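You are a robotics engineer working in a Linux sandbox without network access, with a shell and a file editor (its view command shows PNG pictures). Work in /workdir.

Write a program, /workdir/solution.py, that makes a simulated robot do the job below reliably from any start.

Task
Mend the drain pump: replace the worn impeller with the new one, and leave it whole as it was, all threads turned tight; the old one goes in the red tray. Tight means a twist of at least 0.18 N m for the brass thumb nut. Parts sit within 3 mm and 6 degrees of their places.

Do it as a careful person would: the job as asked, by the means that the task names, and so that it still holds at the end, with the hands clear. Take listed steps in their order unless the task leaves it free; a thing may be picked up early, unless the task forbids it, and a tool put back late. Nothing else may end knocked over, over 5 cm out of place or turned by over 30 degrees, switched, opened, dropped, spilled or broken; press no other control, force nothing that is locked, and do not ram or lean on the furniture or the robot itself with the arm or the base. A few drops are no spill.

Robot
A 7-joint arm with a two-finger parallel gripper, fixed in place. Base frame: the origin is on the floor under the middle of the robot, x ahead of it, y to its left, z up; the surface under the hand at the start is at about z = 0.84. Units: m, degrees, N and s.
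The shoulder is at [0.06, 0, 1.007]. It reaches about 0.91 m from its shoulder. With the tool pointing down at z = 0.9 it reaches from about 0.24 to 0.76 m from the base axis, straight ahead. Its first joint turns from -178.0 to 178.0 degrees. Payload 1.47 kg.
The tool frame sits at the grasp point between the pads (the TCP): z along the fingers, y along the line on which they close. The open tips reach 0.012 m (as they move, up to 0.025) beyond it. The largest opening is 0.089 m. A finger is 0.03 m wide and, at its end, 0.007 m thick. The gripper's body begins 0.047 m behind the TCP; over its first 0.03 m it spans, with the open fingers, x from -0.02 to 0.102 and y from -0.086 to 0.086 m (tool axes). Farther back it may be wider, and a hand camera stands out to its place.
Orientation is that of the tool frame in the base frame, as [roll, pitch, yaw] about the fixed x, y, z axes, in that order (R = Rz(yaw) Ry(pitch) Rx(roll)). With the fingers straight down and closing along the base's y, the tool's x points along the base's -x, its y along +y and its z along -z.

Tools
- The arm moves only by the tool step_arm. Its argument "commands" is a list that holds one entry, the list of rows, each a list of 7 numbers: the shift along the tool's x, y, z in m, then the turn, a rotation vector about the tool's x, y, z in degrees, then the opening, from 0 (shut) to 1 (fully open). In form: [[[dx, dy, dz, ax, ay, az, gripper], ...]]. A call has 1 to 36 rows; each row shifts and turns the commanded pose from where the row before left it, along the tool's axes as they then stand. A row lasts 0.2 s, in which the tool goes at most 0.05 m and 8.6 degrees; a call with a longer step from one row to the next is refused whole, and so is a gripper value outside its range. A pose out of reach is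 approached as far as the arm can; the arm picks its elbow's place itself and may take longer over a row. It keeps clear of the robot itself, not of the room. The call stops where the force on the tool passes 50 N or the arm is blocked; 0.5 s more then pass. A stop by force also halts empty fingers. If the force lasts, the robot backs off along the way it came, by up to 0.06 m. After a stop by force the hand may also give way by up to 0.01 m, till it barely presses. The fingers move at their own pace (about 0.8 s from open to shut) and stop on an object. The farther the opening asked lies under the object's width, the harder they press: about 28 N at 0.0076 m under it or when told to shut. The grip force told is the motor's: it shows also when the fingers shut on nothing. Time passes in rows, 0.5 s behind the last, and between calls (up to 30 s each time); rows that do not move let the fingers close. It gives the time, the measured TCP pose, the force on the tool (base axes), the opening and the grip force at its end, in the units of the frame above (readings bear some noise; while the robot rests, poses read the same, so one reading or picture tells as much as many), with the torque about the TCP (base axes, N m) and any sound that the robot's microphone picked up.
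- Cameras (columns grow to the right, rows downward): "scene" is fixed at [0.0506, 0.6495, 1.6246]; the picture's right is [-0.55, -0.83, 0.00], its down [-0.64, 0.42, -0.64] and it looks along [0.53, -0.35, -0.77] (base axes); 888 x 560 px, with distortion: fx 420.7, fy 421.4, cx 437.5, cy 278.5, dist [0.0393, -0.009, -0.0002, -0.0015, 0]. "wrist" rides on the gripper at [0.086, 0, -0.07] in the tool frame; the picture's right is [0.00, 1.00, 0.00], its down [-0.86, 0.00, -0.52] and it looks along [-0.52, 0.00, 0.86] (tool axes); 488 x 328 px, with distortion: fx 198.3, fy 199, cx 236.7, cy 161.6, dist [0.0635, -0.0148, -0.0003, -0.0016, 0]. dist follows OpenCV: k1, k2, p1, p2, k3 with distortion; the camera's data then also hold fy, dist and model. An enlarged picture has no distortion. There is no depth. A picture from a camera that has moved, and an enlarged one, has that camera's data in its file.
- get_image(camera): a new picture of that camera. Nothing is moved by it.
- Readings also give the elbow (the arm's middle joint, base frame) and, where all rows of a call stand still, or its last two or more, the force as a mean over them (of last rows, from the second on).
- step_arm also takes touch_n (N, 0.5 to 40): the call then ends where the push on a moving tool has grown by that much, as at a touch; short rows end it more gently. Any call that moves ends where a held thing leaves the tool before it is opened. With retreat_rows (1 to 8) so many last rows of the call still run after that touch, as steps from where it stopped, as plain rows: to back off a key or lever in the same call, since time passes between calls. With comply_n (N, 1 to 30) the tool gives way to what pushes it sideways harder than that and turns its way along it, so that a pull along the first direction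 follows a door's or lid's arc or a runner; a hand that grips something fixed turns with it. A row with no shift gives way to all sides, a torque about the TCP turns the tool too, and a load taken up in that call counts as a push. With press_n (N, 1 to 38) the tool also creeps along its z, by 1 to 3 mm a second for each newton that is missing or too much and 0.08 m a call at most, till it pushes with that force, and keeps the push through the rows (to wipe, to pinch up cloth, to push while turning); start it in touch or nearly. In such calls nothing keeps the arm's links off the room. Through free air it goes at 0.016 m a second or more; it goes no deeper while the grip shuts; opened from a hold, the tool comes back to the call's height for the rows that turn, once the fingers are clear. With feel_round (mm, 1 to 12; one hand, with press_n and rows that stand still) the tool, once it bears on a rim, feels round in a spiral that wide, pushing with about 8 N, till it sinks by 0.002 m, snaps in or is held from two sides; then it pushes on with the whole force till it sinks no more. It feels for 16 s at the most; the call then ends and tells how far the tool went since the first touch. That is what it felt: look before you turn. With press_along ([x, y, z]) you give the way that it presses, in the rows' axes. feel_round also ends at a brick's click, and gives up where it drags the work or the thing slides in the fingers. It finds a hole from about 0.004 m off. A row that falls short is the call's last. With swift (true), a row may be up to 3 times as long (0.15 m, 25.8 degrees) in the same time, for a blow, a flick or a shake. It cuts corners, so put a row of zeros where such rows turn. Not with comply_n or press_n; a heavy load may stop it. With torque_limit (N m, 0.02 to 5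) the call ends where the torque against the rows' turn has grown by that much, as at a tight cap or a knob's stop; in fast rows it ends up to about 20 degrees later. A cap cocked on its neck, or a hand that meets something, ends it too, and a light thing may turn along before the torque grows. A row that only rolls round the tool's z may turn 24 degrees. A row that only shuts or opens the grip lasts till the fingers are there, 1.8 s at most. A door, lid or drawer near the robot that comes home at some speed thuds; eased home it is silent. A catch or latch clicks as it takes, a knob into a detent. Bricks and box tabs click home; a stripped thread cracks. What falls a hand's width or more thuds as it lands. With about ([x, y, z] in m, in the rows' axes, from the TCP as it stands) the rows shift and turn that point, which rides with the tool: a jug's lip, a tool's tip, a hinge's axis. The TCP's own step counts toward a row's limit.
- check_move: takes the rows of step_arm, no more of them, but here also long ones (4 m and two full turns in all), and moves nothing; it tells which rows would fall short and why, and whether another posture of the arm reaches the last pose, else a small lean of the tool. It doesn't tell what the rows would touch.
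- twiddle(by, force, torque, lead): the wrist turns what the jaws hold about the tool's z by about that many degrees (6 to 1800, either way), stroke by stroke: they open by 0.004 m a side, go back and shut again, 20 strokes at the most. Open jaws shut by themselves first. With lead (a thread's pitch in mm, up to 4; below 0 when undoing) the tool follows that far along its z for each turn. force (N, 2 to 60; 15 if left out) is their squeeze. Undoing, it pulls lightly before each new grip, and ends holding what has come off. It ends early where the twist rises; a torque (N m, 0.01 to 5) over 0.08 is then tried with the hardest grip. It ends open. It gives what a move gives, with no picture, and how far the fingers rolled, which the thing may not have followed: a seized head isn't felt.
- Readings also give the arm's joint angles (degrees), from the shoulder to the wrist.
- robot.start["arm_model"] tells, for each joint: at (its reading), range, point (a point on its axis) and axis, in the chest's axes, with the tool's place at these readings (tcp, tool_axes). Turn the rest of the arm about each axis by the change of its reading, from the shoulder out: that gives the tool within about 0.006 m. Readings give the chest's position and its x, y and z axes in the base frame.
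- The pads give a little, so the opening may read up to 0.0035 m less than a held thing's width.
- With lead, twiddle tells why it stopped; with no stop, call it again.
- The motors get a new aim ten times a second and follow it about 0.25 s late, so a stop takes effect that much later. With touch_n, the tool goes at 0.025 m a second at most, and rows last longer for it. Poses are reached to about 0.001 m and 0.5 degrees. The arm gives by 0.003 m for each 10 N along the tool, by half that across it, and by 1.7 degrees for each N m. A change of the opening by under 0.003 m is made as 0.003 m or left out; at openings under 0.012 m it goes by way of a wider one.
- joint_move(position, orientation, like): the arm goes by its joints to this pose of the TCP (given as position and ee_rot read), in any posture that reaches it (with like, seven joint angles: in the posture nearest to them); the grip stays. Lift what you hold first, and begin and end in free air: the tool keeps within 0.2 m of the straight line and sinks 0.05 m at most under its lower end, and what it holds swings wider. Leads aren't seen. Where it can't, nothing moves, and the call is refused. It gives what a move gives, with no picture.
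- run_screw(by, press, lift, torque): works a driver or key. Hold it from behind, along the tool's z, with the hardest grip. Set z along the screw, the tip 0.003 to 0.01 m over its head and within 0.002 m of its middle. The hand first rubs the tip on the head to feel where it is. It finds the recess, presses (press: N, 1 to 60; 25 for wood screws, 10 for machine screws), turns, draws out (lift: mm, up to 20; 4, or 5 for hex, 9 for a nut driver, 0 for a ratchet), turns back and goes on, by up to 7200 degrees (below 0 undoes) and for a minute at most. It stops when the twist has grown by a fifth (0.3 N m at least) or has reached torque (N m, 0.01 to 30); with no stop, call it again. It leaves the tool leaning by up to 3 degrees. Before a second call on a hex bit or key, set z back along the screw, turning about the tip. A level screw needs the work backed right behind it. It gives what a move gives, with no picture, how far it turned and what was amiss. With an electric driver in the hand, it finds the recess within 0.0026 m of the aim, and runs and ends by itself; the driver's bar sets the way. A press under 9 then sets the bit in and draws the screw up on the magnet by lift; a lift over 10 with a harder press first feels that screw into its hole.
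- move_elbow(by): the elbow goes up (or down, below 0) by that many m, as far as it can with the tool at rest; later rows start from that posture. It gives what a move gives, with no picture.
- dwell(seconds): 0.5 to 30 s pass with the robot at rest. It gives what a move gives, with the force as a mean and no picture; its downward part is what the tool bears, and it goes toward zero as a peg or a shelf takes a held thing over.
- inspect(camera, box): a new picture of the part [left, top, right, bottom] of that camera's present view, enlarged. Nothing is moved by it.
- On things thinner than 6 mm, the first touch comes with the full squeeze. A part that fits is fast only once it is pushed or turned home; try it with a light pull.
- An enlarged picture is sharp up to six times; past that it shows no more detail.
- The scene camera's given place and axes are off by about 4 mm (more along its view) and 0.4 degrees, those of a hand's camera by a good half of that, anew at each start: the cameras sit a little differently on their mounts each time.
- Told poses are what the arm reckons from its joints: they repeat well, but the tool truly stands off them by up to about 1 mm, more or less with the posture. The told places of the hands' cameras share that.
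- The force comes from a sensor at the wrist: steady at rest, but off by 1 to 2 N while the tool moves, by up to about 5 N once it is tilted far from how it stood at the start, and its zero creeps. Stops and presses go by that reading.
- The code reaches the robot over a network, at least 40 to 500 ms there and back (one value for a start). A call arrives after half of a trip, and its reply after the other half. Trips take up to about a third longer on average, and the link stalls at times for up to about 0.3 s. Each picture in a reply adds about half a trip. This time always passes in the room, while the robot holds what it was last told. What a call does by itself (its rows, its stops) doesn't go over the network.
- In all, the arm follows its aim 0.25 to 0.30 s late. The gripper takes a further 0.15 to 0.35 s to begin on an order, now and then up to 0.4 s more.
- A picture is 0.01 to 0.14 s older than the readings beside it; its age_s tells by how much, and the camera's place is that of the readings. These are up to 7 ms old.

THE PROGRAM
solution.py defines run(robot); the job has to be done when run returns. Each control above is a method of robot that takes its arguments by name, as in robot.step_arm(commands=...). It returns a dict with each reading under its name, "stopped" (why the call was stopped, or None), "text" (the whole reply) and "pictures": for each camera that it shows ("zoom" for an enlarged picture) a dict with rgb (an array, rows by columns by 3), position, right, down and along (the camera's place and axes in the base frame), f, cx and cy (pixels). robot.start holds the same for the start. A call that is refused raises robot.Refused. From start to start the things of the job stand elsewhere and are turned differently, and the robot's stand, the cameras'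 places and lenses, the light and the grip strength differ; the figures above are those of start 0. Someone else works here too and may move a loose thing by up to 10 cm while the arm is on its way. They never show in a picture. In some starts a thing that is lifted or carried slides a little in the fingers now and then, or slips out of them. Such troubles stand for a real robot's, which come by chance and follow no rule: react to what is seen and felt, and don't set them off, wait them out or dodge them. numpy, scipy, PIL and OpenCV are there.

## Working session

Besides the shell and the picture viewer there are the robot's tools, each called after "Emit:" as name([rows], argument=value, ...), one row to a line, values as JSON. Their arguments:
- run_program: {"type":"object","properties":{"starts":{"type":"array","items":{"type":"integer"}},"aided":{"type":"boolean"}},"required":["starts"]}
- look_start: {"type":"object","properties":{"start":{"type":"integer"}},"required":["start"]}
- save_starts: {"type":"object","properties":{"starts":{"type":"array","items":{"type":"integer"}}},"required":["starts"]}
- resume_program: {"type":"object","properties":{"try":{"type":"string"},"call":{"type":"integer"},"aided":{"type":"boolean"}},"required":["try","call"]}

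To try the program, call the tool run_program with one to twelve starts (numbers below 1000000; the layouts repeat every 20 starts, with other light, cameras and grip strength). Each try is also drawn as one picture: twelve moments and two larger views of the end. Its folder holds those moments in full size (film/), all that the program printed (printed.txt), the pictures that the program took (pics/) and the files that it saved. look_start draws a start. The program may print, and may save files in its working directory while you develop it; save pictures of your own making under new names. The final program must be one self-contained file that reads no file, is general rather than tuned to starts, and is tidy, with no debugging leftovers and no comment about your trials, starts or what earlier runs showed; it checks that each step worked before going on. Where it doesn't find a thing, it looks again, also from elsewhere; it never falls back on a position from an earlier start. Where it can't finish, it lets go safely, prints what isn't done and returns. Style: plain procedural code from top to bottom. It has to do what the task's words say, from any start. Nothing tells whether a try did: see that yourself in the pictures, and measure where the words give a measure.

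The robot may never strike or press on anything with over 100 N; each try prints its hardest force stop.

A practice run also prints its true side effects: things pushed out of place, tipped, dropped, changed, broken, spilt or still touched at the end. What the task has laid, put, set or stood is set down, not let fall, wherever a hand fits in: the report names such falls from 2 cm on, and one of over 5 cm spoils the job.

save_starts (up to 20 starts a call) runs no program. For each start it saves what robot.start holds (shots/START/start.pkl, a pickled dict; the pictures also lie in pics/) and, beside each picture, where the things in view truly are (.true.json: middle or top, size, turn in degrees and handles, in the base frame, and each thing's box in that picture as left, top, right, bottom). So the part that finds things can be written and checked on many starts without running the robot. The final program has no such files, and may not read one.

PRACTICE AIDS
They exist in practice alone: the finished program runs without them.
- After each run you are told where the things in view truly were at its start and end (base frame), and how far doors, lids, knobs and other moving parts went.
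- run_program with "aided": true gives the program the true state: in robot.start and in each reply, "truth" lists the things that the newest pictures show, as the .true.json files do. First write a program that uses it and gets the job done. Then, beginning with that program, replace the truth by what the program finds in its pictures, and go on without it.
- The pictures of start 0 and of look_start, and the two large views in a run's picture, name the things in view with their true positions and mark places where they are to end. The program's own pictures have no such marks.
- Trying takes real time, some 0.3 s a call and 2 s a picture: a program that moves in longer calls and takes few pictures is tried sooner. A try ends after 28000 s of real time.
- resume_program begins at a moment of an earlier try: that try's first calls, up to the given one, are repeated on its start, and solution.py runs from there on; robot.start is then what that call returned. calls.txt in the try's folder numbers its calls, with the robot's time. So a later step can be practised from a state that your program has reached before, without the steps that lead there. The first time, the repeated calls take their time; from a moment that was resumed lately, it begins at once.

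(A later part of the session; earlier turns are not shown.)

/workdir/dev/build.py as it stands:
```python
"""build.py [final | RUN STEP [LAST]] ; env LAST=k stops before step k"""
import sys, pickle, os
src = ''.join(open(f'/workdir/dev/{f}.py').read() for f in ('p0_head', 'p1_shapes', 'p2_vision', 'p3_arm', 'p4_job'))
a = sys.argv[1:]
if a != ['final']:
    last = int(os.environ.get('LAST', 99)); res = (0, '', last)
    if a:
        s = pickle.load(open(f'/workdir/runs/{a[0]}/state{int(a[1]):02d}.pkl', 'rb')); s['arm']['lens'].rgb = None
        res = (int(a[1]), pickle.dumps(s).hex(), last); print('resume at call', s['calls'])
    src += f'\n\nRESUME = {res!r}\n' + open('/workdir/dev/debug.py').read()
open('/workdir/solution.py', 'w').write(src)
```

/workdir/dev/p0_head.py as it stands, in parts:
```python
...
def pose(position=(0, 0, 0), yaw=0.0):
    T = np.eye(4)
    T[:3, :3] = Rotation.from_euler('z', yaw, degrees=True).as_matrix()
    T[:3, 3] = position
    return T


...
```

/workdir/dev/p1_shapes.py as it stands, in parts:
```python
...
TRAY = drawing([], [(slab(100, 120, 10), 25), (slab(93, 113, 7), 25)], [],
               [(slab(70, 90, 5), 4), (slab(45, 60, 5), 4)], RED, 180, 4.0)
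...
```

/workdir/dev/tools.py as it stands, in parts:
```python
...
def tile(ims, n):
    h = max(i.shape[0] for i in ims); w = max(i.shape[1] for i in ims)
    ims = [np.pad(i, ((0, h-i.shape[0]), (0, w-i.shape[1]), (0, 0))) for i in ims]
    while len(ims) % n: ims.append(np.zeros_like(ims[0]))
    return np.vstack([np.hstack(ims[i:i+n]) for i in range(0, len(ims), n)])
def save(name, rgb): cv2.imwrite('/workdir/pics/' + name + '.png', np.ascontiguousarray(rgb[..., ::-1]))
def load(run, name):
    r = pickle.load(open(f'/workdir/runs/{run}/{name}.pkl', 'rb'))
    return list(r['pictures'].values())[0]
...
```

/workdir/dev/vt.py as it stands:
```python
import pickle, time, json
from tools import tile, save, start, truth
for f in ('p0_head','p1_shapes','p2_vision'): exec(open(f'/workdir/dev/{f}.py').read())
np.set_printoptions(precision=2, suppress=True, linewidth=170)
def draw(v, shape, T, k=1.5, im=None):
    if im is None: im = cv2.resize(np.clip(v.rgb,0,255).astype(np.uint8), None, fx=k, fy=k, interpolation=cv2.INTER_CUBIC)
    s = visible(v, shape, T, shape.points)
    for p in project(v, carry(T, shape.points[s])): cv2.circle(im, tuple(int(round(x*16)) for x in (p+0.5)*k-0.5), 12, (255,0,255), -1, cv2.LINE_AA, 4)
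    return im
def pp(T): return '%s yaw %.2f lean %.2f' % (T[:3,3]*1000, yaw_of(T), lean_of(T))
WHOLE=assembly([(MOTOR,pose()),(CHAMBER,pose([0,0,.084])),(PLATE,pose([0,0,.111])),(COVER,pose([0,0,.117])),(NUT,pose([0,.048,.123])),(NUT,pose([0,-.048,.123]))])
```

```bash
cd /workdir; awk '/STEP 7/{f=1} f' runs/014_start5/log.txt | cut -c1-300 | sed -n '1,62p'
```

```text
 301  446.0 STEP 7 discard ['worn impeller'] cpu 10
 302  447.9    . step 6  p [410.7, -211.8, 1030.3] q7 104.0 F [-0.4, -0.7, -0.5] Tz -0.03 w 0.0297  
 303  450.1    . step 4  p [495.8, -324.4, 1030.6] q7 98.0 F [-0.5, -0.2, 0.0] Tz -0.02 w 0.0297  
 304  450.1   fit motor U (495.0 -325.7 840.8 | -45.3 l0.1) q0.97 p1.00 TRUE [0.495, -0.325] [0.84, 0.969] y-45.0 t0 
 304  450.1   fit motor L (495.1 -325.7 840.5 | -45.3 l0.1) q0.97 p1.00 TRUE [0.495, -0.325] [0.84, 0.969] y-45.0 t0 
 305  450.1   fit worn U (494.8 -325.8 922.6 | -45.4 l0.1) q0.97 p0.96 TRUE [0.495, -0.325] [0.921, 0.937] y-45.0 t0 
 305  450.1   fit worn L (495.2 -325.5 921.6 | -45.4 l0.1) q0.98 p0.96 TRUE [0.495, -0.325] [0.921, 0.937] y-45.0 t0 
 306  452.2    . step 1  p [495.7, -324.5, 1030.5] q7 98.0 F [-0.6, -0.3, -0.2] Tz -0.02 w 0.0496  ['mean force: [-0.59, -0.29, -0.2]']
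 307  453.0    . step 1  p [495.7, -324.5, 1030.5] q7 98.0 F [-0.8, -0.4, -0.2] Tz -0.02 w 0.0496  
 308  455.6    . step 2 {'touch_n': 5} p [495.5, -324.6, 980.8] q7 97.9 F [-0.6, -0.2, 0.3] Tz -0.01 w 0.0496  
 309  455.6   fit worn U (494.9 -325.3 922.6 | -45.5 l0.2) q0.97 p0.96 TRUE [0.495, -0.325] [0.921, 0.937] y-45.0 t0 
 309  455.6   fit worn L (495.2 -325.1 922.0 | -45.5 l0.2) q0.97 p0.96 TRUE [0.495, -0.325] [0.921, 0.937] y-45.0 t0 
 310  457.6    . step 1 {'touch_n': 5} p [495.4, -324.9, 950.9] q7 97.7 F [-0.4, -0.3, -0.1] Tz -0.01 w 0.0496  
 311  457.6   fit worn U (494.9 -325.5 922.7 | -45.4 l0.2) q0.90 p0.78 TRUE [0.495, -0.325] [0.921, 0.937] y-45.0 t0 
 311  457.6   fit worn L (495.1 -325.4 922.4 | -45.4 l0.2) q0.90 p0.77 TRUE [0.495, -0.325] [0.921, 0.937] y-45.0 t0 
 311  457.6   fit worn U (495.0 -325.4 922.6 | -45.4 l0.2) q0.89 p0.96 TRUE [0.495, -0.325] [0.921, 0.937] y-45.0 t0 
 312  458.7    . step 1  p [495.4, -324.8, 951.2] q7 97.7 F [-0.5, -0.3, 0.0] Tz -0.01 w 0.0496  
 313  459.5    . step 1  p [495.4, -324.8, 951.1] q7 97.7 F [-0.5, -0.2, 0.1] Tz -0.01 w 0.0496  
 314  461.1    . step 1  p [495.0, -326.0, 951.1] q7 97.8 F [-0.6, -0.1, -0.1] Tz -0.01 w 0.0496  
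 315  462.0    . step 1  p [495.1, -326.1, 951.2] q7 98.0 F [-0.4, -0.5, 0.3] Tz -0.02 w 0.0496  
 316  462.8    . step 1  p [495.1, -325.6, 951.2] q7 97.9 F [-0.6, -0.2, 0.0] Tz -0.02 w 0.0496  
 317  464.2    . step 1  p [495.0, -325.6, 951.3] q7 98.0 F [-0.9, 0.1, 0.3] Tz -0.02 w 0.0361  ['mean force: [-0.78, -0.07, 0.17]']
 318  464.2   fit worn L (494.9 -325.6 922.5 | -45.4 l0.2) q0.88 p0.76 TRUE [0.495, -0.325] [0.921, 0.937] y-45.0 t0 
 319  467.2    . step 11 {'touch_n': 40} p [494.7, -325.8, 974.2] q7 98.0 F [-0.6, -0.2, 0.1] Tz -0.02 w 0.0361  
 320  469.4    . step 8 {'touch_n': 10} p [494.5, -325.3, 1000.7] q7 98.0 F [-0.5, -0.2, -0.1] Tz -0.02 w 0.0361  
 321  470.4    . step 2  p [494.1, -324.9, 1029.1] q7 98.0 F [-0.5, -0.2, -0.2] Tz -0.03 w 0.0361  
 322  472.2    . step 6  p [332.2, -445.5, 1028.9] q7 74.8 F [-0.7, -0.2, -0.2] Tz -0.02 w 0.0361  
 323  472.2   fit scrap U (351.8 -442.3 840.3 | -45.2 l0.1) q0.53 p1.00  
 323  472.2   fit scrap L (351.8 -442.3 840.2 | -45.2 l0.1) q0.53 p1.00  
 324  475.4    . step 11  p [332.8, -445.3, 1140.2] q7 -6.7 F [-0.8, -0.3, -0.6] Tz -0.02 w 0.0361  
 325  475.4   fit scrap U (352.9 -442.8 842.8 | -45.3 l0.0) q0.93 p1.00  
 325  475.4   fit scrap U (338.6 -442.8 840.6 | 44.6 l0.0) q0.53 p1.00  
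 325  475.4   fit scrap U (352.0 -455.7 839.2 | -45.3 l0.0) q0.48 p1.00  
 325  475.4   fit scrap U (367.2 -440.1 837.8 | -45.5 l0.0) q0.40 p1.00  
 326  479.1    . step 11  p [354.0, -442.4, 1031.1] q7 76.6 F [-0.8, 0.0, 0.1] Tz -0.02 w 0.0361  
 327  479.1   fit scrap U (351.0 -441.7 842.5 | -45.3 l0.0) q0.61 p1.00  
 327  479.1   fit scrap L (351.4 -441.9 840.3 | -45.2 l0.0) q0.57 p1.00  
 328  482.5    . step 11  p [353.9, -494.8, 1140.3] q7 -6.0 F [-0.8, -0.3, -0.2] Tz -0.03 w 0.0 STOP ['heard: thud, thud', 'stopped in row 11: the held thing left the tool; the commanded pose is now the measured one']
 328  482.5 TROUBLE the worn impeller slipped out of the fingers
 329  485.3    . step 11  p [354.1, -494.7, 1030.0] q7 72.3 F [-0.7, -0.4, -0.2] Tz -0.01 w 0.0  ['heard: thud']
 330  485.3   fit worn U (329.4 -516.1 839.5 | 100.5 l0.0) q0.14 p0.09  
 330  485.3   fit worn L (329.3 -516.1 840.4 | 99.3 l0.0) q0.14 p0.15  
 331  488.6    . step 11  p [353.9, -494.7, 1139.8] q7 -6.7 F [-0.8, -0.3, 0.0] Tz -0.02 w 0.0  
 332  488.6   fit worn U (415.0 -388.9 840.3 | 91.4 l0.0) q0.42 p0.41  
 332  488.6   fit worn U (400.7 -374.5 840.0 | 97.4 l0.0) q0.42 p0.35  
 332  488.6   fit worn U (407.2 -381.4 840.4 | -4.2 l0.0) q0.41 p0.42  
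 332  488.6   fit worn U (424.5 -398.8 840.3 | 83.3 l0.0) q0.38 p0.40  
 333  490.6    . step 1  p [352.9, -495.1, 1139.7] q7 -6.7 F [-0.8, -0.1, -0.2] Tz -0.02 w 0.0  
 334  490.6   fit worn U (414.8 -387.7 839.7 | -10.8 l0.0) q0.49 p0.43  
 334  490.6   fit worn U (401.2 -374.0 839.8 | 93.1 l0.0) q0.42 p0.38  
 334  490.6   fit worn U (407.5 -381.6 840.2 | 83.6 l0.0) q0.34 p0.44  
 334  490.6   fit worn U (424.3 -398.3 840.4 | -5.1 l0.0) q0.37 p0.38  
 335  493.0    . step 3  p [376.3, -513.3, 1138.8] q7 -5.5 F [-0.9, -0.1, -0.1] Tz -0.01 w 0.0  ['out of reach, approached as far as the arm can: row 2 (row 2: the arm is stretched; short by 0.034 m and 1.0 degrees)']
 335  493.0 TROUBLE a place is out of reach
 336  495.8    . step 11  p [353.6, -494.7, 1030.6] q7 71.8 F [-0.8, -0.4, -0.1] Tz -0.02 w 0.0  
 337  495.8   fit worn U (328.4 -515.3 839.9 | 95.6 l0.0) q0.15 p0.12  
 337  495.8   fit worn L (328.2 -515.3 840.4 | 95.6 l0.0) q0.16 p0.11  
 338  499.1    . step 11  p [353.5, -494.6, 1139.7] q7 -7.0 F [-0.7, -0.1, -0.2] Tz -0.01 w 0.0  
 339  499.1   fit worn U (416.1 -389.9 839.8 | -12.3 l0.0) q0.40 p0.43  
 339  499.1   fit worn U (402.0 -375.5 839.8 | 102.5 l0.0) q0.41 p0.36  
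 339  499.1   fit worn U (407.9 -381.7 839.9 | -1.2 l0.0) q0.37 p0.41  
 339  499.1   fit worn U (424.8 -399.4 840.4 | -7.3 l0.0) q0.34 p0.38  
```

```bash
cd /workdir; awk '/STEP 15/{f=1} f' runs/014_start0/log.txt | grep -v "step 1  p.*w 0.03" | cut -c1-420 | sed -n '12,34p'; echo; grep -E "torque_limit': 0.1" runs/014_start{0,13}/log.txt | grep STOP | cut -c1-330;  ls -la --time-style=full-iso runs/014_start0/state*.pkl | awk '{print $7,$9}' | cut -c1-8,19- | tr '\n' ' '
```

```text
 718 1068.1   fit nut U (579.1 215.9 964.1 | -0.7 l0.2) q1.00 p1.00 TRUE [0.579, 0.217] [0.963, 0.983] y159.0 t0 
 718 1068.1   fit nut L (578.9 216.8 963.1 | -0.6 l0.3) q1.00 p1.00 TRUE [0.579, 0.217] [0.963, 0.983] y159.0 t0 
 718 1068.1   fit nut U (579.0 216.1 964.0 | -1.2 l0.3) q0.99 p1.00 TRUE [0.579, 0.217] [0.963, 0.983] y159.0 t0 
 723 1073.0    . step 2  p [579.0, 217.0, 995.9] q7 60.8 F [-0.3, 0.8, 0.5] Tz 0.0 w 0.0376  
 731 1080.7    . step 1  p [579.1, 217.1, 996.0] q7 61.5 F [0.9, 1.9, 0.2] Tz -0.04 w 0.0259  ['mean force: [0.0, 1.03, 0.35]']
 732 1085.8    . step 17 {'torque_limit': 0.26} p [579.0, 217.0, 995.9] q7 85.9 F [-0.6, 1.0, 0.3] Tz -0.15 w 0.0259 STOP ['stopped in row 12: the torque grew by the amount asked; the commanded pose is now the measured one']
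 734 1088.5    . step 4  p [579.2, 217.0, 995.1] q7 1.6 F [-0.4, 0.4, 0.3] Tz -0.01 w 0.0376  
 736 1090.7    . step 1  p [579.1, 217.7, 996.6] q7 1.8 F [-0.9, 1.5, 0.2] Tz -0.06 w 0.0265  ['mean force: [-0.81, 1.04, 0.22]']
 737 1103.6    . twid 0 {'by': 90, 'force': 60, 'torque': 0.26, 'lead': 1.0} p [579.1, 217.6, 996.4] q7 4.7 F [-0.5, 0.5, 0.2] Tz -0.02 w 0.0403 STOP ['mean force: [-0.59, 0.54, 0.19]', 'fingers rolled: 1.0', 'strokes: 2', 'stopped: the twist at the wrist rose to the torque asked for']
 739 1106.3    . step 3  p [579.1, 217.8, 996.5] q7 58.6 F [-0.5, 0.7, 0.6] Tz -0.01 w 0.0364  
 743 1110.6    . step 1  p [579.9, 216.6, 996.0] q7 58.4 F [0.6, 1.8, 0.3] Tz 0.1 w 0.0265  ['mean force: [-0.03, 1.02, 0.25]']
 744 1111.8    . step 17 {'torque_limit': 0.26} p [580.0, 216.5, 996.0] q7 61.0 F [-0.4, 1.0, 0.6] Tz -0.25 w 0.0259 STOP ['stopped in row 3: the torque grew by the amount asked; the commanded pose is now the measured one']
 746 1114.3    . step 3  p [579.8, 216.7, 996.2] q7 1.4 F [-0.4, 0.5, 0.0] Tz -0.01 w 0.0376  
 749 1117.5    . step 1  p [579.4, 217.6, 996.1] q7 1.6 F [-1.8, 3.2, 0.3] Tz 0.03 w 0.0259  ['mean force: [-1.06, 1.64, 0.2]']
 750 1130.5    . twid 0 {'by': 90, 'force': 60, 'torque': 0.26, 'lead': 1.0} p [579.3, 217.6, 996.1] q7 3.0 F [-0.5, 0.6, 0.3] Tz 0.0 w 0.0396 STOP ['mean force: [-0.45, 0.6, 0.27]', 'fingers rolled: 1.0', 'strokes: 2', 'stopped: the twist at the wrist rose to the torque asked for']
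 752 1133.2    . step 3  p [579.2, 217.7, 996.2] q7 58.7 F [-0.3, 0.8, 0.5] Tz -0.01 w 0.0364  
 758 1139.3    . step 1  p [579.4, 216.9, 996.2] q7 58.3 F [1.1, 2.3, 0.4] Tz -0.06 w 0.0265  ['mean force: [0.43, 1.45, 0.28]']
 759 1140.5    . step 17 {'torque_limit': 0.26} p [579.3, 216.9, 996.1] q7 61.8 F [0.2, 1.3, 0.3] Tz -0.27 w 0.0259 STOP ['stopped in row 3: the torque grew by the amount asked; the commanded pose is now the measured one']
 761 1143.1    . step 3  p [579.4, 216.9, 995.7] q7 1.2 F [-0.5, 0.7, 0.2] Tz -0.01 w 0.0376  
 766 1148.1    . step 1  p [579.2, 217.9, 996.1] q7 2.2 F [0.1, 3.6, 0.3] Tz 0.0 w 0.0259  ['mean force: [-0.53, 1.91, 0.32]']
 767 1160.7    . twid 0 {'by': 90, 'force': 60, 'torque': 0.26, 'lead': 1.0} p [579.3, 217.9, 996.0] q7 4.3 F [-0.5, 0.6, 0.3] Tz -0.01 w 0.0396 STOP ['mean force: [-0.37, 0.64, 0.36]', 'fingers rolled: 1.0', 'strokes: 2', 'stopped: the twist at the wrist rose to the torque asked for']
 769 1163.4    . step 3  p [579.5, 217.4, 996.6] q7 58.3 F [-0.5, 0.7, 0.3] Tz -0.01 w 0.0364  
 772 1166.7    . step 1  p [579.4, 216.9, 995.3] q7 58.3 F [-0.4, 0.3, 0.5] Tz -0.04 w 0.0265  ['mean force: [-0.44, 0.5, 0.53]']

runs/014_start0/log.txt: 612  915.5    . step 14 {'torque_limit': 0.1} p [578.7, 217.5, 997.2] q7 22.6 F [0.4, 0.6, 1.0] Tz -0.04 w 0.0268 STOP ['stopped in row 10: the torque grew by the amount asked; the commanded pose is now the measured one']
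runs/014_start0/log.txt: 707 1056.1    . step 14 {'torque_limit': 0.1} p [579.3, 121.4, 996.3] q7 0.5 F [-0.2, -0.5, 0.2] Tz -0.09 w 0.0259 STOP ['stopped in row 8: the torque grew by the amount asked; the commanded pose is now the measured one']
runs/014_start13/log.txt: 636  912.1    . step 14 {'torque_limit': 0.1} p [630.7, 115.8, 996.7] q7 39.9 F [3.5, 0.1, -1.2] Tz -0.08 w 0.0264 STOP ['stopped in row 11: the torque grew by the amount asked; the commanded pose is now the measured one']
runs/014_start13/log.txt: 718 1037.3    . step 14 {'torque_limit': 0.1} p [629.7, 19.5, 995.1] q7 3.8 F [-0.7, 0.1, -0.6] Tz -0.01 w 0.0269 STOP ['stopped in row 8: the torque grew by the amount asked; the commanded pose is now the measured one']
22:25:56 runs/014_start0/state00.pkl 22:26:35 runs/014_start0/state01.pkl 22:31:02 runs/014_start0/state02.pkl 22:36:26 runs/014_start0/state03.pkl 22:37:12 runs/014_start0/state04.pkl 22:37:59 runs/014_start0/state05.pkl 22:38:42 runs/014_start0/state06.pkl 22:39:24 runs/014_start0/state07.pkl 22:40:15 runs/014_start0/state08.pkl 22:41:32 runs/014_start0/state09.pkl 22:42:36 runs/014_start0/state10.pkl 22:43:20 runs/014_start0/state11.pkl 22:44:05 runs/014_start0/state12.pkl 22:45:04 runs/014_start0/state13.pkl 22:49:05 runs/014_start0/state14.pkl 22:52:39 runs/014_start0/state15.pkl 23:43:40 runs/014_start0/state16.pkl 
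```

```bash
cd /workdir/dev; cat >> vt.py <<'E'
import glob
def getv(run,n):
    d=pickle.load(open(f'/workdir/runs/{run}/v{n:04d}.pkl','rb'))
    f=glob.glob(f'/workdir/runs/{run}/pics/*{n:03d}_zoom.png'); f=[x for x in f if int(x.split('/')[-1].split('_')[0])==n][0]
    raw=cv2.imread(f)[...,::-1]
    return SimpleNamespace(rgb=cv2.GaussianBlur(raw.astype(np.float32),(0,0),0.8),raw=raw,dist=np.zeros(5),**d)
E
cat > t5.py <<'E'
from vt import *
ims=[]
for run,n,c,y in (('014_start5',323,(.3518,-.4423),-45.2),('014_start5',327,(.3518,-.4423),-45.2)):
    v=getv(run,n); ims.append(draw(v,TRAY,pose([*c,.8403],y)))
save('t',tile(ims,2))
E
python t5.py; grep "fit scrap" ../runs/014_start{0,13}/log.txt
```

```text
../runs/014_start0/log.txt: 320  494.1   fit scrap U (543.3 -33.6 839.2 | 19.5 l0.1) q0.68 p1.00  
../runs/014_start0/log.txt: 320  494.1   fit scrap L (543.1 -33.8 840.0 | 19.4 l0.2) q0.67 p1.00  
../runs/014_start13/log.txt: 312  472.4   fit scrap U (623.9 -128.4 838.4 | 8.3 l0.1) q0.64 p1.00  
../runs/014_start13/log.txt: 312  472.4   fit scrap L (623.8 -128.6 839.0 | 8.3 l0.1) q0.67 p1.00  Traceback (most recent call last):
  File "/workdir/dev/t5.py", line 4, in <module>
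    v=getv(run,n); ims.append(draw(v,TRAY,pose([*c,.8403],y)))
  File "/workdir/dev/vt.py", line 15, in getv
    f=glob.glob(f'/workdir/runs/{run}/pics/*{n:03d}_zoom.png'); f=[x for x in f if int(x.split('/')[-1].split('_')[0])==n][0]
                                                                  ~~~~~~~~~~~~~~~~~~~~~~~~~~~~~~~~~~~~~~~~~~~~~~~~~~~~~~~~^^^
IndexError: list index out of range
```

View /workdir/pics/t.png

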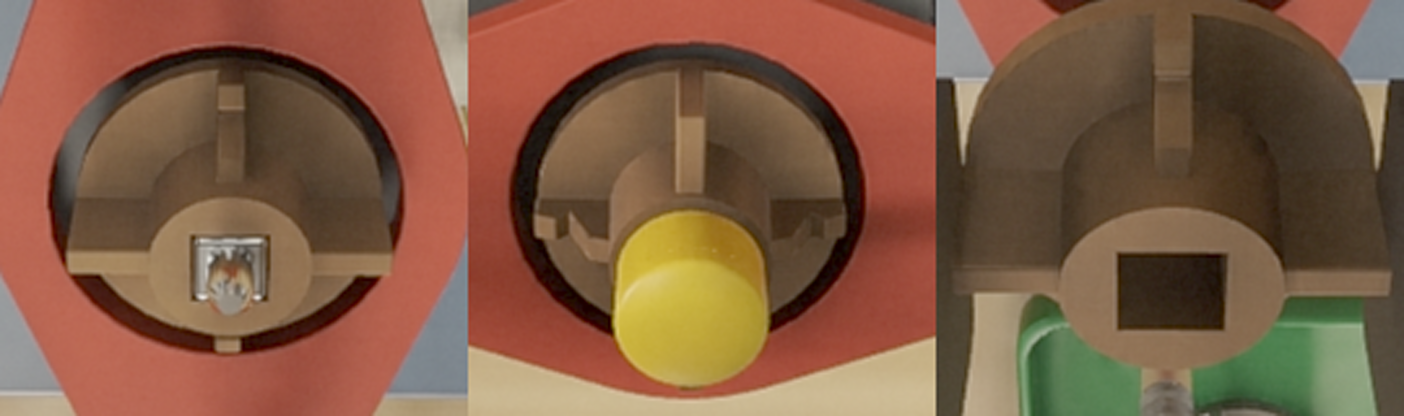

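```bash
cd /workdir/dev; wc -l p*.py build.py debug.py vt.py tools.py; cat p0_head.py p1_shapes.py p2_vision.py
```

```text
   66 p0_head.py
  125 p1_shapes.py
  175 p2_vision.py
  272 p3_arm.py
  453 p4_job.py
   11 build.py
   71 debug.py
   17 vt.py
   43 tools.py
 1233 total
"""Mends the drain pump: takes it apart, swaps the impeller, puts it together and tightens both nuts.

Lengths are in m and angles in degrees, except in the shapes' drawings, which are in mm.
Poses are 4 x 4 matrices. A part's own frame stands at the middle of its foot, with y along the studs.
"""
from types import SimpleNamespace

import cv2
import numpy as np
from scipy.spatial.transform import Rotation


class Trouble(Exception):
    """A step did not work out; it may be tried again."""


# ---------------------------------------------------------------- poses

def pose(position=(0, 0, 0), yaw=0.0):
    T = np.eye(4)
    T[:3, :3] = Rotation.from_euler('z', yaw, degrees=True).as_matrix()
    T[:3, 3] = position
    return T


def nudged(T, by):
    """T shifted (m) and turned (rad) along its own axes."""
    D = pose(by[:3])
    D[:3, :3] = Rotation.from_rotvec(by[3:]).as_matrix()
    return T @ D


def between(A, B):
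    """The shift (m) and turn (rad) along A's axes that lead to B."""
    D = np.linalg.inv(A) @ B
    return np.r_[D[:3, 3], Rotation.from_matrix(D[:3, :3]).as_rotvec()]


def raised(T, height):
    return pose([0, 0, height]) @ T


def carry(T, points):
    return np.asarray(points, float) @ T[:3, :3].T + T[:3, 3]


def yaw_of(T):
    return np.degrees(np.arctan2(-T[0, 1], T[1, 1]))


def lean_of(T):
    return np.degrees(np.arccos(min(1.0, abs(T[2, 2]))))


def bearing(T):
    return np.degrees(np.arctan2(T[1, 3], T[0, 3]))


def apart(A, B):
    return np.linalg.norm(A[:2, 3] - B[:2, 3])


def wrap(angle, period=360.0):
    return (angle + period / 2) % period - period / 2


# ---------------------------------------------------------------- shapes

def disc(r, x=0.0, y=0.0):
    return [(x, y, r)]


def slab(dx, dy, r=0.05, x=0.0, y=0.0):
    return [(x + i * (dx / 2 - r), y + j * (dy / 2 - r), r) for i in (-1, 1) for j in (-1, 1)]


def flange(r_middle, r_end):
    return disc(r_middle) + disc(r_end, 0, -48) + disc(r_end, 0, 48)


def hull(discs):
    """The corners of the convex hull of some discs, the first one repeated at the end."""
    angles = np.arange(180) * np.pi / 90
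    cloud = np.vstack([np.c_[x + r * np.cos(angles), y + r * np.sin(angles)] for x, y, r in discs])
    ring = cloud[cv2.convexHull(cloud.astype(np.float32), returnPoints=False)[:, 0]]
    return np.vstack([ring, ring[:1]])


def outline(discs, z, spacing):
    """Evenly spaced points round a hull (m), with their tangents."""
    ring = hull(discs)
    run = np.r_[0, np.cumsum(np.linalg.norm(np.diff(ring, axis=0), axis=1))]
    n = 4 * max(5, int(run[-1] / spacing / 4))
    at = (np.arange(n) + 0.5) * run[-1] / n
    ahead, behind = [np.c_[np.interp((at + d) % run[-1], run, ring[:, 0]),
                           np.interp((at + d) % run[-1], run, ring[:, 1]), np.full(n, z)] for d in (0.2, -0.2)]
    way = ahead - behind
    return (ahead + behind) / 2000, way / np.linalg.norm(way, axis=1)[:, None]


def solid_of(discs, low, high):
    """A prism as half-spaces, rows of an outward normal and its distance (m); the foot comes last."""
    ring = cv2.approxPolyDP(hull(discs)[:-1].astype(np.float32), 0.06, True)[:, 0].astype(float)
    normals = (np.roll(ring, -1, 0) - ring)[:, ::-1] * [1, -1]
    normals /= np.linalg.norm(normals, axis=1)[:, None]
    sides = np.c_[normals, np.zeros(len(ring)), (normals * ring).sum(1) / 1000]
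    return np.vstack([sides, [0, 0, 1, high / 1000], [0, 0, -1, -low / 1000]])


def carry_solid(T, solid):
    normals = solid[:, :3] @ T[:3, :3].T
    return np.c_[normals, solid[:, 3] + normals @ T[:3, 3]]


def outside(solid, points):
    """About how far each point lies outside a solid."""
    return (points @ solid[:, :3].T - solid[:, 3]).max(1)


def hides(solid, points, eye):
    """Whether a solid stands between each point and the eye."""
    room = solid[:, 3] - 0.0001 - points @ solid[:, :3].T
    rate = (eye - points) @ solid[:, :3].T + 1e-12
    share = room / rate
    return np.where(rate < 0, share, 0).max(1) < np.where(rate > 0, share, 1).min(1)


def shape_of(points, ways, solids, skin, colour, period):
    return SimpleNamespace(points=points, ways=ways, solids=solids, skin=skin, colour=colour, period=period,
                           radius=np.linalg.norm(np.vstack([points, skin])[:, :2], axis=1).max())


def drawing(prisms=(), marks=(), blinds=(), paint=(), colour=None, period=360, spacing=2.0):
    """A thing to look for; it looks the same after a turn by period (0: after any turn).

    prisms (discs, foot, top) give edges and hide what is behind them; marks (discs, z) only give
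    edges; blinds only hide; paint (discs, z) are loops that lie on the thing's colour."""
    solids = [solid_of(*prism) for prism in [*prisms, *blinds]]
    edges = [np.hstack(outline(discs, z, spacing)) for discs, z in marks]
    for discs, low, high in prisms:
        for z, inward in ((high, -0.0005), (low, 0.0005)):
            loop = np.hstack(outline(discs, z, spacing))
            edges.append(loop[np.all([outside(s, loop[:, :3] + [0, 0, inward]) > -0.0002 for s in solids], 0)])
    edges = np.vstack(edges)
    skin = np.vstack([outline(discs, z, 4 * spacing)[0] for discs, z in paint])
    return shape_of(edges[:, :3], edges[:, 3:], solids, skin, colour, period)


def assembly(pieces):
    """Shapes at their poses as one shape, with the first one's colour and period."""
    first = pieces[0][0]
    return shape_of(np.vstack([carry(T, shape.points) for shape, T in pieces]),
                    np.vstack([shape.ways @ T[:3, :3].T for shape, T in pieces]),
                    [carry_solid(T, solid) for shape, T in pieces for solid in shape.solids],
                    first.skin, first.colour, first.period)


# Colours are ranges of log(red / green) and of log(blue / green).
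BLUE, SLATE = (-1.3, -0.1, 0.12, 1.0), (-0.45, -0.02, 0.0, 0.4)
CREAM, GREY = (-0.03, 0.14, -0.26, 0.02), (-0.08, 0.12, -0.2, 0.08)
BRASS, YELLOW = (0.0, 0.7, -2.5, -0.2), (0.0, 0.35, -2.5, -0.55)
RED, BROWN = (0.6, 2.5, -0.7, 0.4), (0.25, 0.75, -0.8, -0.2)

STUD_HOLES = [disc(3.6, 0, -48), disc(3.6, 0, 48)]
NUT = drawing([(disc(13.25), 10, 20)], [(disc(3.5), 20)], [(disc(8), 0, 10)],
              [(disc(6), 20), (disc(11), 20)], BRASS, 0, 1.2)
COVER = drawing([(flange(27, 10.5), 0, 6)], [(hole, 6) for hole in STUD_HOLES] + [(disc(8), 26)],
                [(disc(11.3), 6, 25.5)], [(flange(23, 7.5), 6)], BLUE, 180)
PLATE = drawing([(flange(29, 12), 0, 6)], [(hole, 6) for hole in STUD_HOLES + [disc(9.3)]], [],
                [(flange(25, 8), 6), (disc(14), 6)], CREAM, 180)
CHAMBER = drawing([(disc(28), 0, 27), (disc(8, 0, -48), 0, 27), (disc(8, 0, 48), 0, 27)],
                  [(hole, 27) for hole in STUD_HOLES + [disc(21)]],
                  [(slab(6, 84), 0, 27), (slab(15, 50, 1, 20, -36), 6, 20)],
                  [(disc(24.5), 27), (slab(2, 30, 1, 20, -44), 20), (slab(8, 30, 1, 20, -44), 20)], GREY, 360)
CAP = drawing([(disc(7.9), 0.4, 10.8)], [], [], [(disc(3), 10.8), (disc(6), 10.8)], YELLOW, 0, 1.0)
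NEW, WORN = [drawing([(disc(18), 0, 3), (disc(9), 3, 16), (slab(36, 3), 3, 15), (slab(3, 36), 3, vane)],
                     [(slab(8.5, 8.5), 16)], [], [(disc(7.3), 16), (disc(14), 3)], colour, period, 1.0)
             for vane, colour, period in ((15, GREY, 90), (8, BROWN, 180))]
TRAY = drawing([], [(slab(100, 120, 10), 25), (slab(93, 113, 7), 25)], [],
               [(slab(70, 90, 5), 4), (slab(45, 60, 5), 4)], RED, 180, 4.0)
MOTOR = drawing([(slab(120, 170, 3), 0, 10), (flange(29, 12), 78, 84)], [(disc(21), 84)],
                [(slab(56, 84), 10, 50), (slab(30, 44, 2, -30, 0), 15, 48), (disc(24), 50, 78),
                 (disc(3, 0, -48), 84, 129), (disc(3, 0, 48), 84, 129)],
                [(slab(108, 158, 3), 10)], SLATE, 180, 2.5)

# How far a pose may be off its guess, in shift (m) and turn (rad).
LEVEL = [0.004, 0.004, 0.0002, 0.002, 0.002, 0.08]
UPRIGHT = [0.004, 0.004, 0.004, 0.002, 0.002, 0.08]
FREE = [0.004, 0.004, 0.004, 0.05, 0.05, 0.08]


# ---------------------------------------------------------------- pictures

def view_of(picture, error=np.zeros(6), screens=()):
    """A picture with its camera; error is how the camera sits off its told pose, screens hide things."""
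    told = np.eye(4)
    told[:3] = np.c_[picture['right'], picture['down'], picture['along'], picture['position']]
    told[:3, :3] = Rotation.from_matrix(told[:3, :3]).as_matrix()
    dist = picture.get('dist')
    return SimpleNamespace(rgb=cv2.GaussianBlur(picture['rgb'].astype(np.float32), (0, 0), 0.8),
                           told=told, camera=nudged(told, error), screens=list(screens),
                           f=np.array([picture['f'], picture.get('fy', picture['f'])]),
                           centre=np.array([picture['cx'], picture['cy']]),
                           dist=np.zeros(5) if dist is None else dist)


def project(view, points, camera=None):
    local = carry(np.linalg.inv(view.camera if camera is None else camera), points)
    x, y = [np.clip(local[..., k] / np.maximum(local[..., 2], 1e-3), -1.8, 1.8) for k in (0, 1)]
    k1, k2, p1, p2, k3 = view.dist
    r2 = x * x + y * y
    gain = 1 + r2 * (k1 + r2 * (k2 + r2 * k3))
    return np.stack([x * gain + 2 * p1 * x * y + p2 * (r2 + 2 * x * x),
                     y * gain + 2 * p2 * x * y + p1 * (r2 + 2 * y * y)], -1) * view.f + view.centre


def sample(view, pixels):
    pixels = pixels.astype(np.float32)
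    return cv2.remap(view.rgb, pixels[..., 0], pixels[..., 1], cv2.INTER_LINEAR, borderMode=cv2.BORDER_REPLICATE)


def framed(view, pixels):
    return np.all((pixels > 3) & (pixels < np.array(view.rgb.shape[1::-1]) - 4), -1)


def unhidden(solids, points, eye):
    seen = np.ones(len(points), bool)
    for solid in solids:
        seen[seen] = ~hides(solid, points[seen], eye)
    return seen


def visible(view, shape, T, points):
    """Which of a shape's points are in the picture, hidden neither by the shape nor by a screen."""
    points = carry(T, points)
    solids = [carry_solid(T, solid) for solid in shape.solids] + view.screens
    return framed(view, project(view, points)) & unhidden(solids, points, view.camera[:3, 3])


def tint(rgb, colour):
    """1 where a pixel has the colour, fading to 0 beside it."""
    level = np.log(rgb + 4)
    red, blue = level[..., 0] - level[..., 1], level[..., 2] - level[..., 1]
    miss = np.max([colour[0] - red, red - colour[1], colour[2] - blue, blue - colour[3]], 0)
    return np.clip(1 - miss / 0.08, 0, 1) * (rgb.max(-1) > 25)


def painted(view, shape, T):
    """The share of a shape's visible skin that has its colour."""
    skin = shape.skin[visible(view, shape, T, shape.skin)]
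    return tint(sample(view, project(view, carry(T, skin))[None]), shape.colour).mean() if len(skin) else 0.0


def plan_view(view, centre, half, cell):
    """The picture laid flat at the centre's height: rows run along y, columns along x."""
    span = np.arange(-half, half + 1) * cell
    x, y = np.meshgrid(centre[0] + span, centre[1] + span)
    pixels = project(view, np.stack([x, y, np.full_like(x, centre[2])], -1))
    return sample(view, pixels), framed(view, pixels)


def gradients(rgb):
    return [cv2.Sobel(np.log(rgb + 30), cv2.CV_32F, k, 1 - k) / 8 for k in (1, 0)]


def search(view, shape, guess, reach, swing=180.0, count=1):
    """The likeliest poses of an upright shape within reach (m) and swing (degrees) of a guess."""
    cell = max(0.0007, shape.radius / 55, reach / 200)
    n, rim = int(reach / cell) + 1, int(shape.radius / cell) + 2
    if reach > 0.03 or swing > 30:
        seen = np.flatnonzero(unhidden(shape.solids, shape.points * [0.98, 0.98, 1], np.array([0, 0, 5.0])))
    else:
        seen = np.flatnonzero(visible(view, shape, guess, shape.points))
    seen = seen[::max(1, len(seen) // 130)]
    points, ways = shape.points[seen], shape.ways[seen]
    edges, paint = {}, {}
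    for z in np.unique(points[:, 2]):
        rgb, valid = plan_view(view, guess[:3, 3] + [0, 0, z], n + rim, cell)
        dx, dy = gradients(rgb)
        field = np.stack([(dx * dx - dy * dy).sum(-1), 2 * (dx * dy).sum(-1)], -1)
        field *= (valid / (np.linalg.norm(field, axis=-1) + 0.025 ** 2))[..., None]
        edges[z] = cv2.split(cv2.GaussianBlur(field, (0, 0), 0.8))
    for z in np.unique(shape.skin[:, 2]):
        rgb, valid = plan_view(view, guess[:3, 3] + [0, 0, z], n + rim, cell)
        paint[z] = (tint(rgb, shape.colour) * valid).astype(np.float32)

    def window(layer, x, y):
        i, j = rim + round(y / cell), rim + round(x / cell)
        return layer[i:i + 2 * n + 1, j:j + 2 * n + 1]

    swing = min(swing, shape.period / 2)
    best, best_yaw = np.full((2 * n + 1,) * 2, -1.0, np.float32), np.zeros((2 * n + 1,) * 2)
    for yaw in yaw_of(guess) + np.linspace(-swing, swing, 2 * int(swing / np.degrees(2 * cell / shape.radius)) + 1):
        turn, score = pose(yaw=yaw), np.zeros_like(best)
        for (x, y, _), z, (a, b, _) in zip(carry(turn, points), points[:, 2], carry(turn, ways)):
            for layer, weight in zip(edges[z], (b * b - a * a, -2 * a * b)):
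                score += window(layer, x, y) * np.float32(weight / len(points))
        for (x, y, _), z in zip(carry(turn, shape.skin), shape.skin[:, 2]):
            score += window(paint[z], x, y) * np.float32(0.5 / len(shape.skin))
        best_yaw[score > best] = yaw
        best = np.maximum(best, score)
    found = []
    for _ in range(count):
        i, j = np.unravel_index(best.argmax(), best.shape)
        found.append(pose([(j - n) * cell, (i - n) * cell, 0]) @ guess @ pose(yaw=best_yaw[i, j] - yaw_of(guess)))
        best[max(0, i - 10):i + 11, max(0, j - 10):j + 11] = -1
    return found


def edges_near(view, shape, T, reach):
    """For each visible point of the outline, the picture's edges that cross its normal within reach."""
    seen = visible(view, shape, T, shape.points)
    points = shape.points[seen]
    if len(points) < 20:
        return None
    pixels = project(view, carry(T, points))
    way = project(view, carry(T, points + 1e-4 * shape.ways[seen])) - pixels
    way /= np.linalg.norm(way, axis=1)[:, None] + 1e-12
    normal = way[:, ::-1] * [1, -1]
    scale = view.f[0] / np.linalg.norm(carry(T, points.mean(0)) - view.camera[:3, 3])
    offsets = np.arange(-int(2 * reach * scale) - 6, int(2 * reach * scale) + 7) / 2
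    across = pixels[:, None] + normal[:, None] * offsets[:, None]
    profile = np.log(np.mean([sample(view, across + s * way[:, None]) for s in (-1.5, 0, 1.5)], 0) + 30)
    slope = np.linalg.norm(profile[:, 3:] - profile[:, :-3], axis=-1) / 1.5
    left, middle, right = slope[:, :-2], slope[:, 1:-1], slope[:, 2:]
    peak = (middle > left) & (middle >= right)
    places = offsets[2:-3] + 0.25 + 0.25 * (left - right) / np.minimum(left - 2 * middle + right, -1e-9) * peak
    return SimpleNamespace(view=view, points=points, pixels=pixels, normal=normal, scale=scale,
                           places=places, strength=peak * middle ** 2 / (middle ** 2 + 0.035 ** 2))


def fit(views, shape, T, freedom, reach=0.002, error=None):
    """Pulls a shape's outline onto the edges in some views, from up to reach (m) away.

    With error, the camera's error is fitted too. Gives the pose, the share of the outline
    that met an edge, and that error."""
    spread = np.r_[freedom, [] if error is None else [0.003] * 3 + [0.006] * 3]
    state = np.r_[np.zeros(6), [] if error is None else error]

    def misses(found, s):
        return [((project(e.view, carry(nudged(T, s[:6]), e.points), None if error is None else nudged(e.view.told, s[6:]))
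                  - e.pixels) * e.normal).sum(1) for e in found]

    for span in (reach, reach / 2, reach / 4, 0.0):
        if error is not None:
            for view in views:
                view.camera = nudged(view.told, state[6:])
        found = [edges_near(view, shape, nudged(T, state[:6]), 2 * span + 0.0005) for view in views]
        if any(e is None for e in found):
            return T, 0.0, error
        here = np.concatenate(misses(found, state))
        slopes = np.stack([(np.concatenate(misses(found, state + 1e-5 * unit)) - here) / 1e-5 for unit in np.eye(len(state))], 1)
        for _ in range(5):
            gaps, weights = [], []
            for e, at in zip(found, misses(found, state)):
                gap = e.places - at[:, None]
                pull = e.strength * np.exp(-0.5 * (gap / max(0.7, e.scale * max(0.6 * span, 0.00025))) ** 2)
                pick = np.arange(len(at)), pull.argmax(1)
                gaps.append(gap[pick])
                weights.append(pull[pick])
            weighted = slopes.T * np.concatenate(weights) / 4
            state = state + np.linalg.solve(weighted @ slopes + np.diag(spread ** -2.0),
                                            weighted @ np.concatenate(gaps) - state / spread ** 2)
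    return nudged(T, state[:6]), min(np.mean(w > 0.2) for w in weights), state[6:]
```

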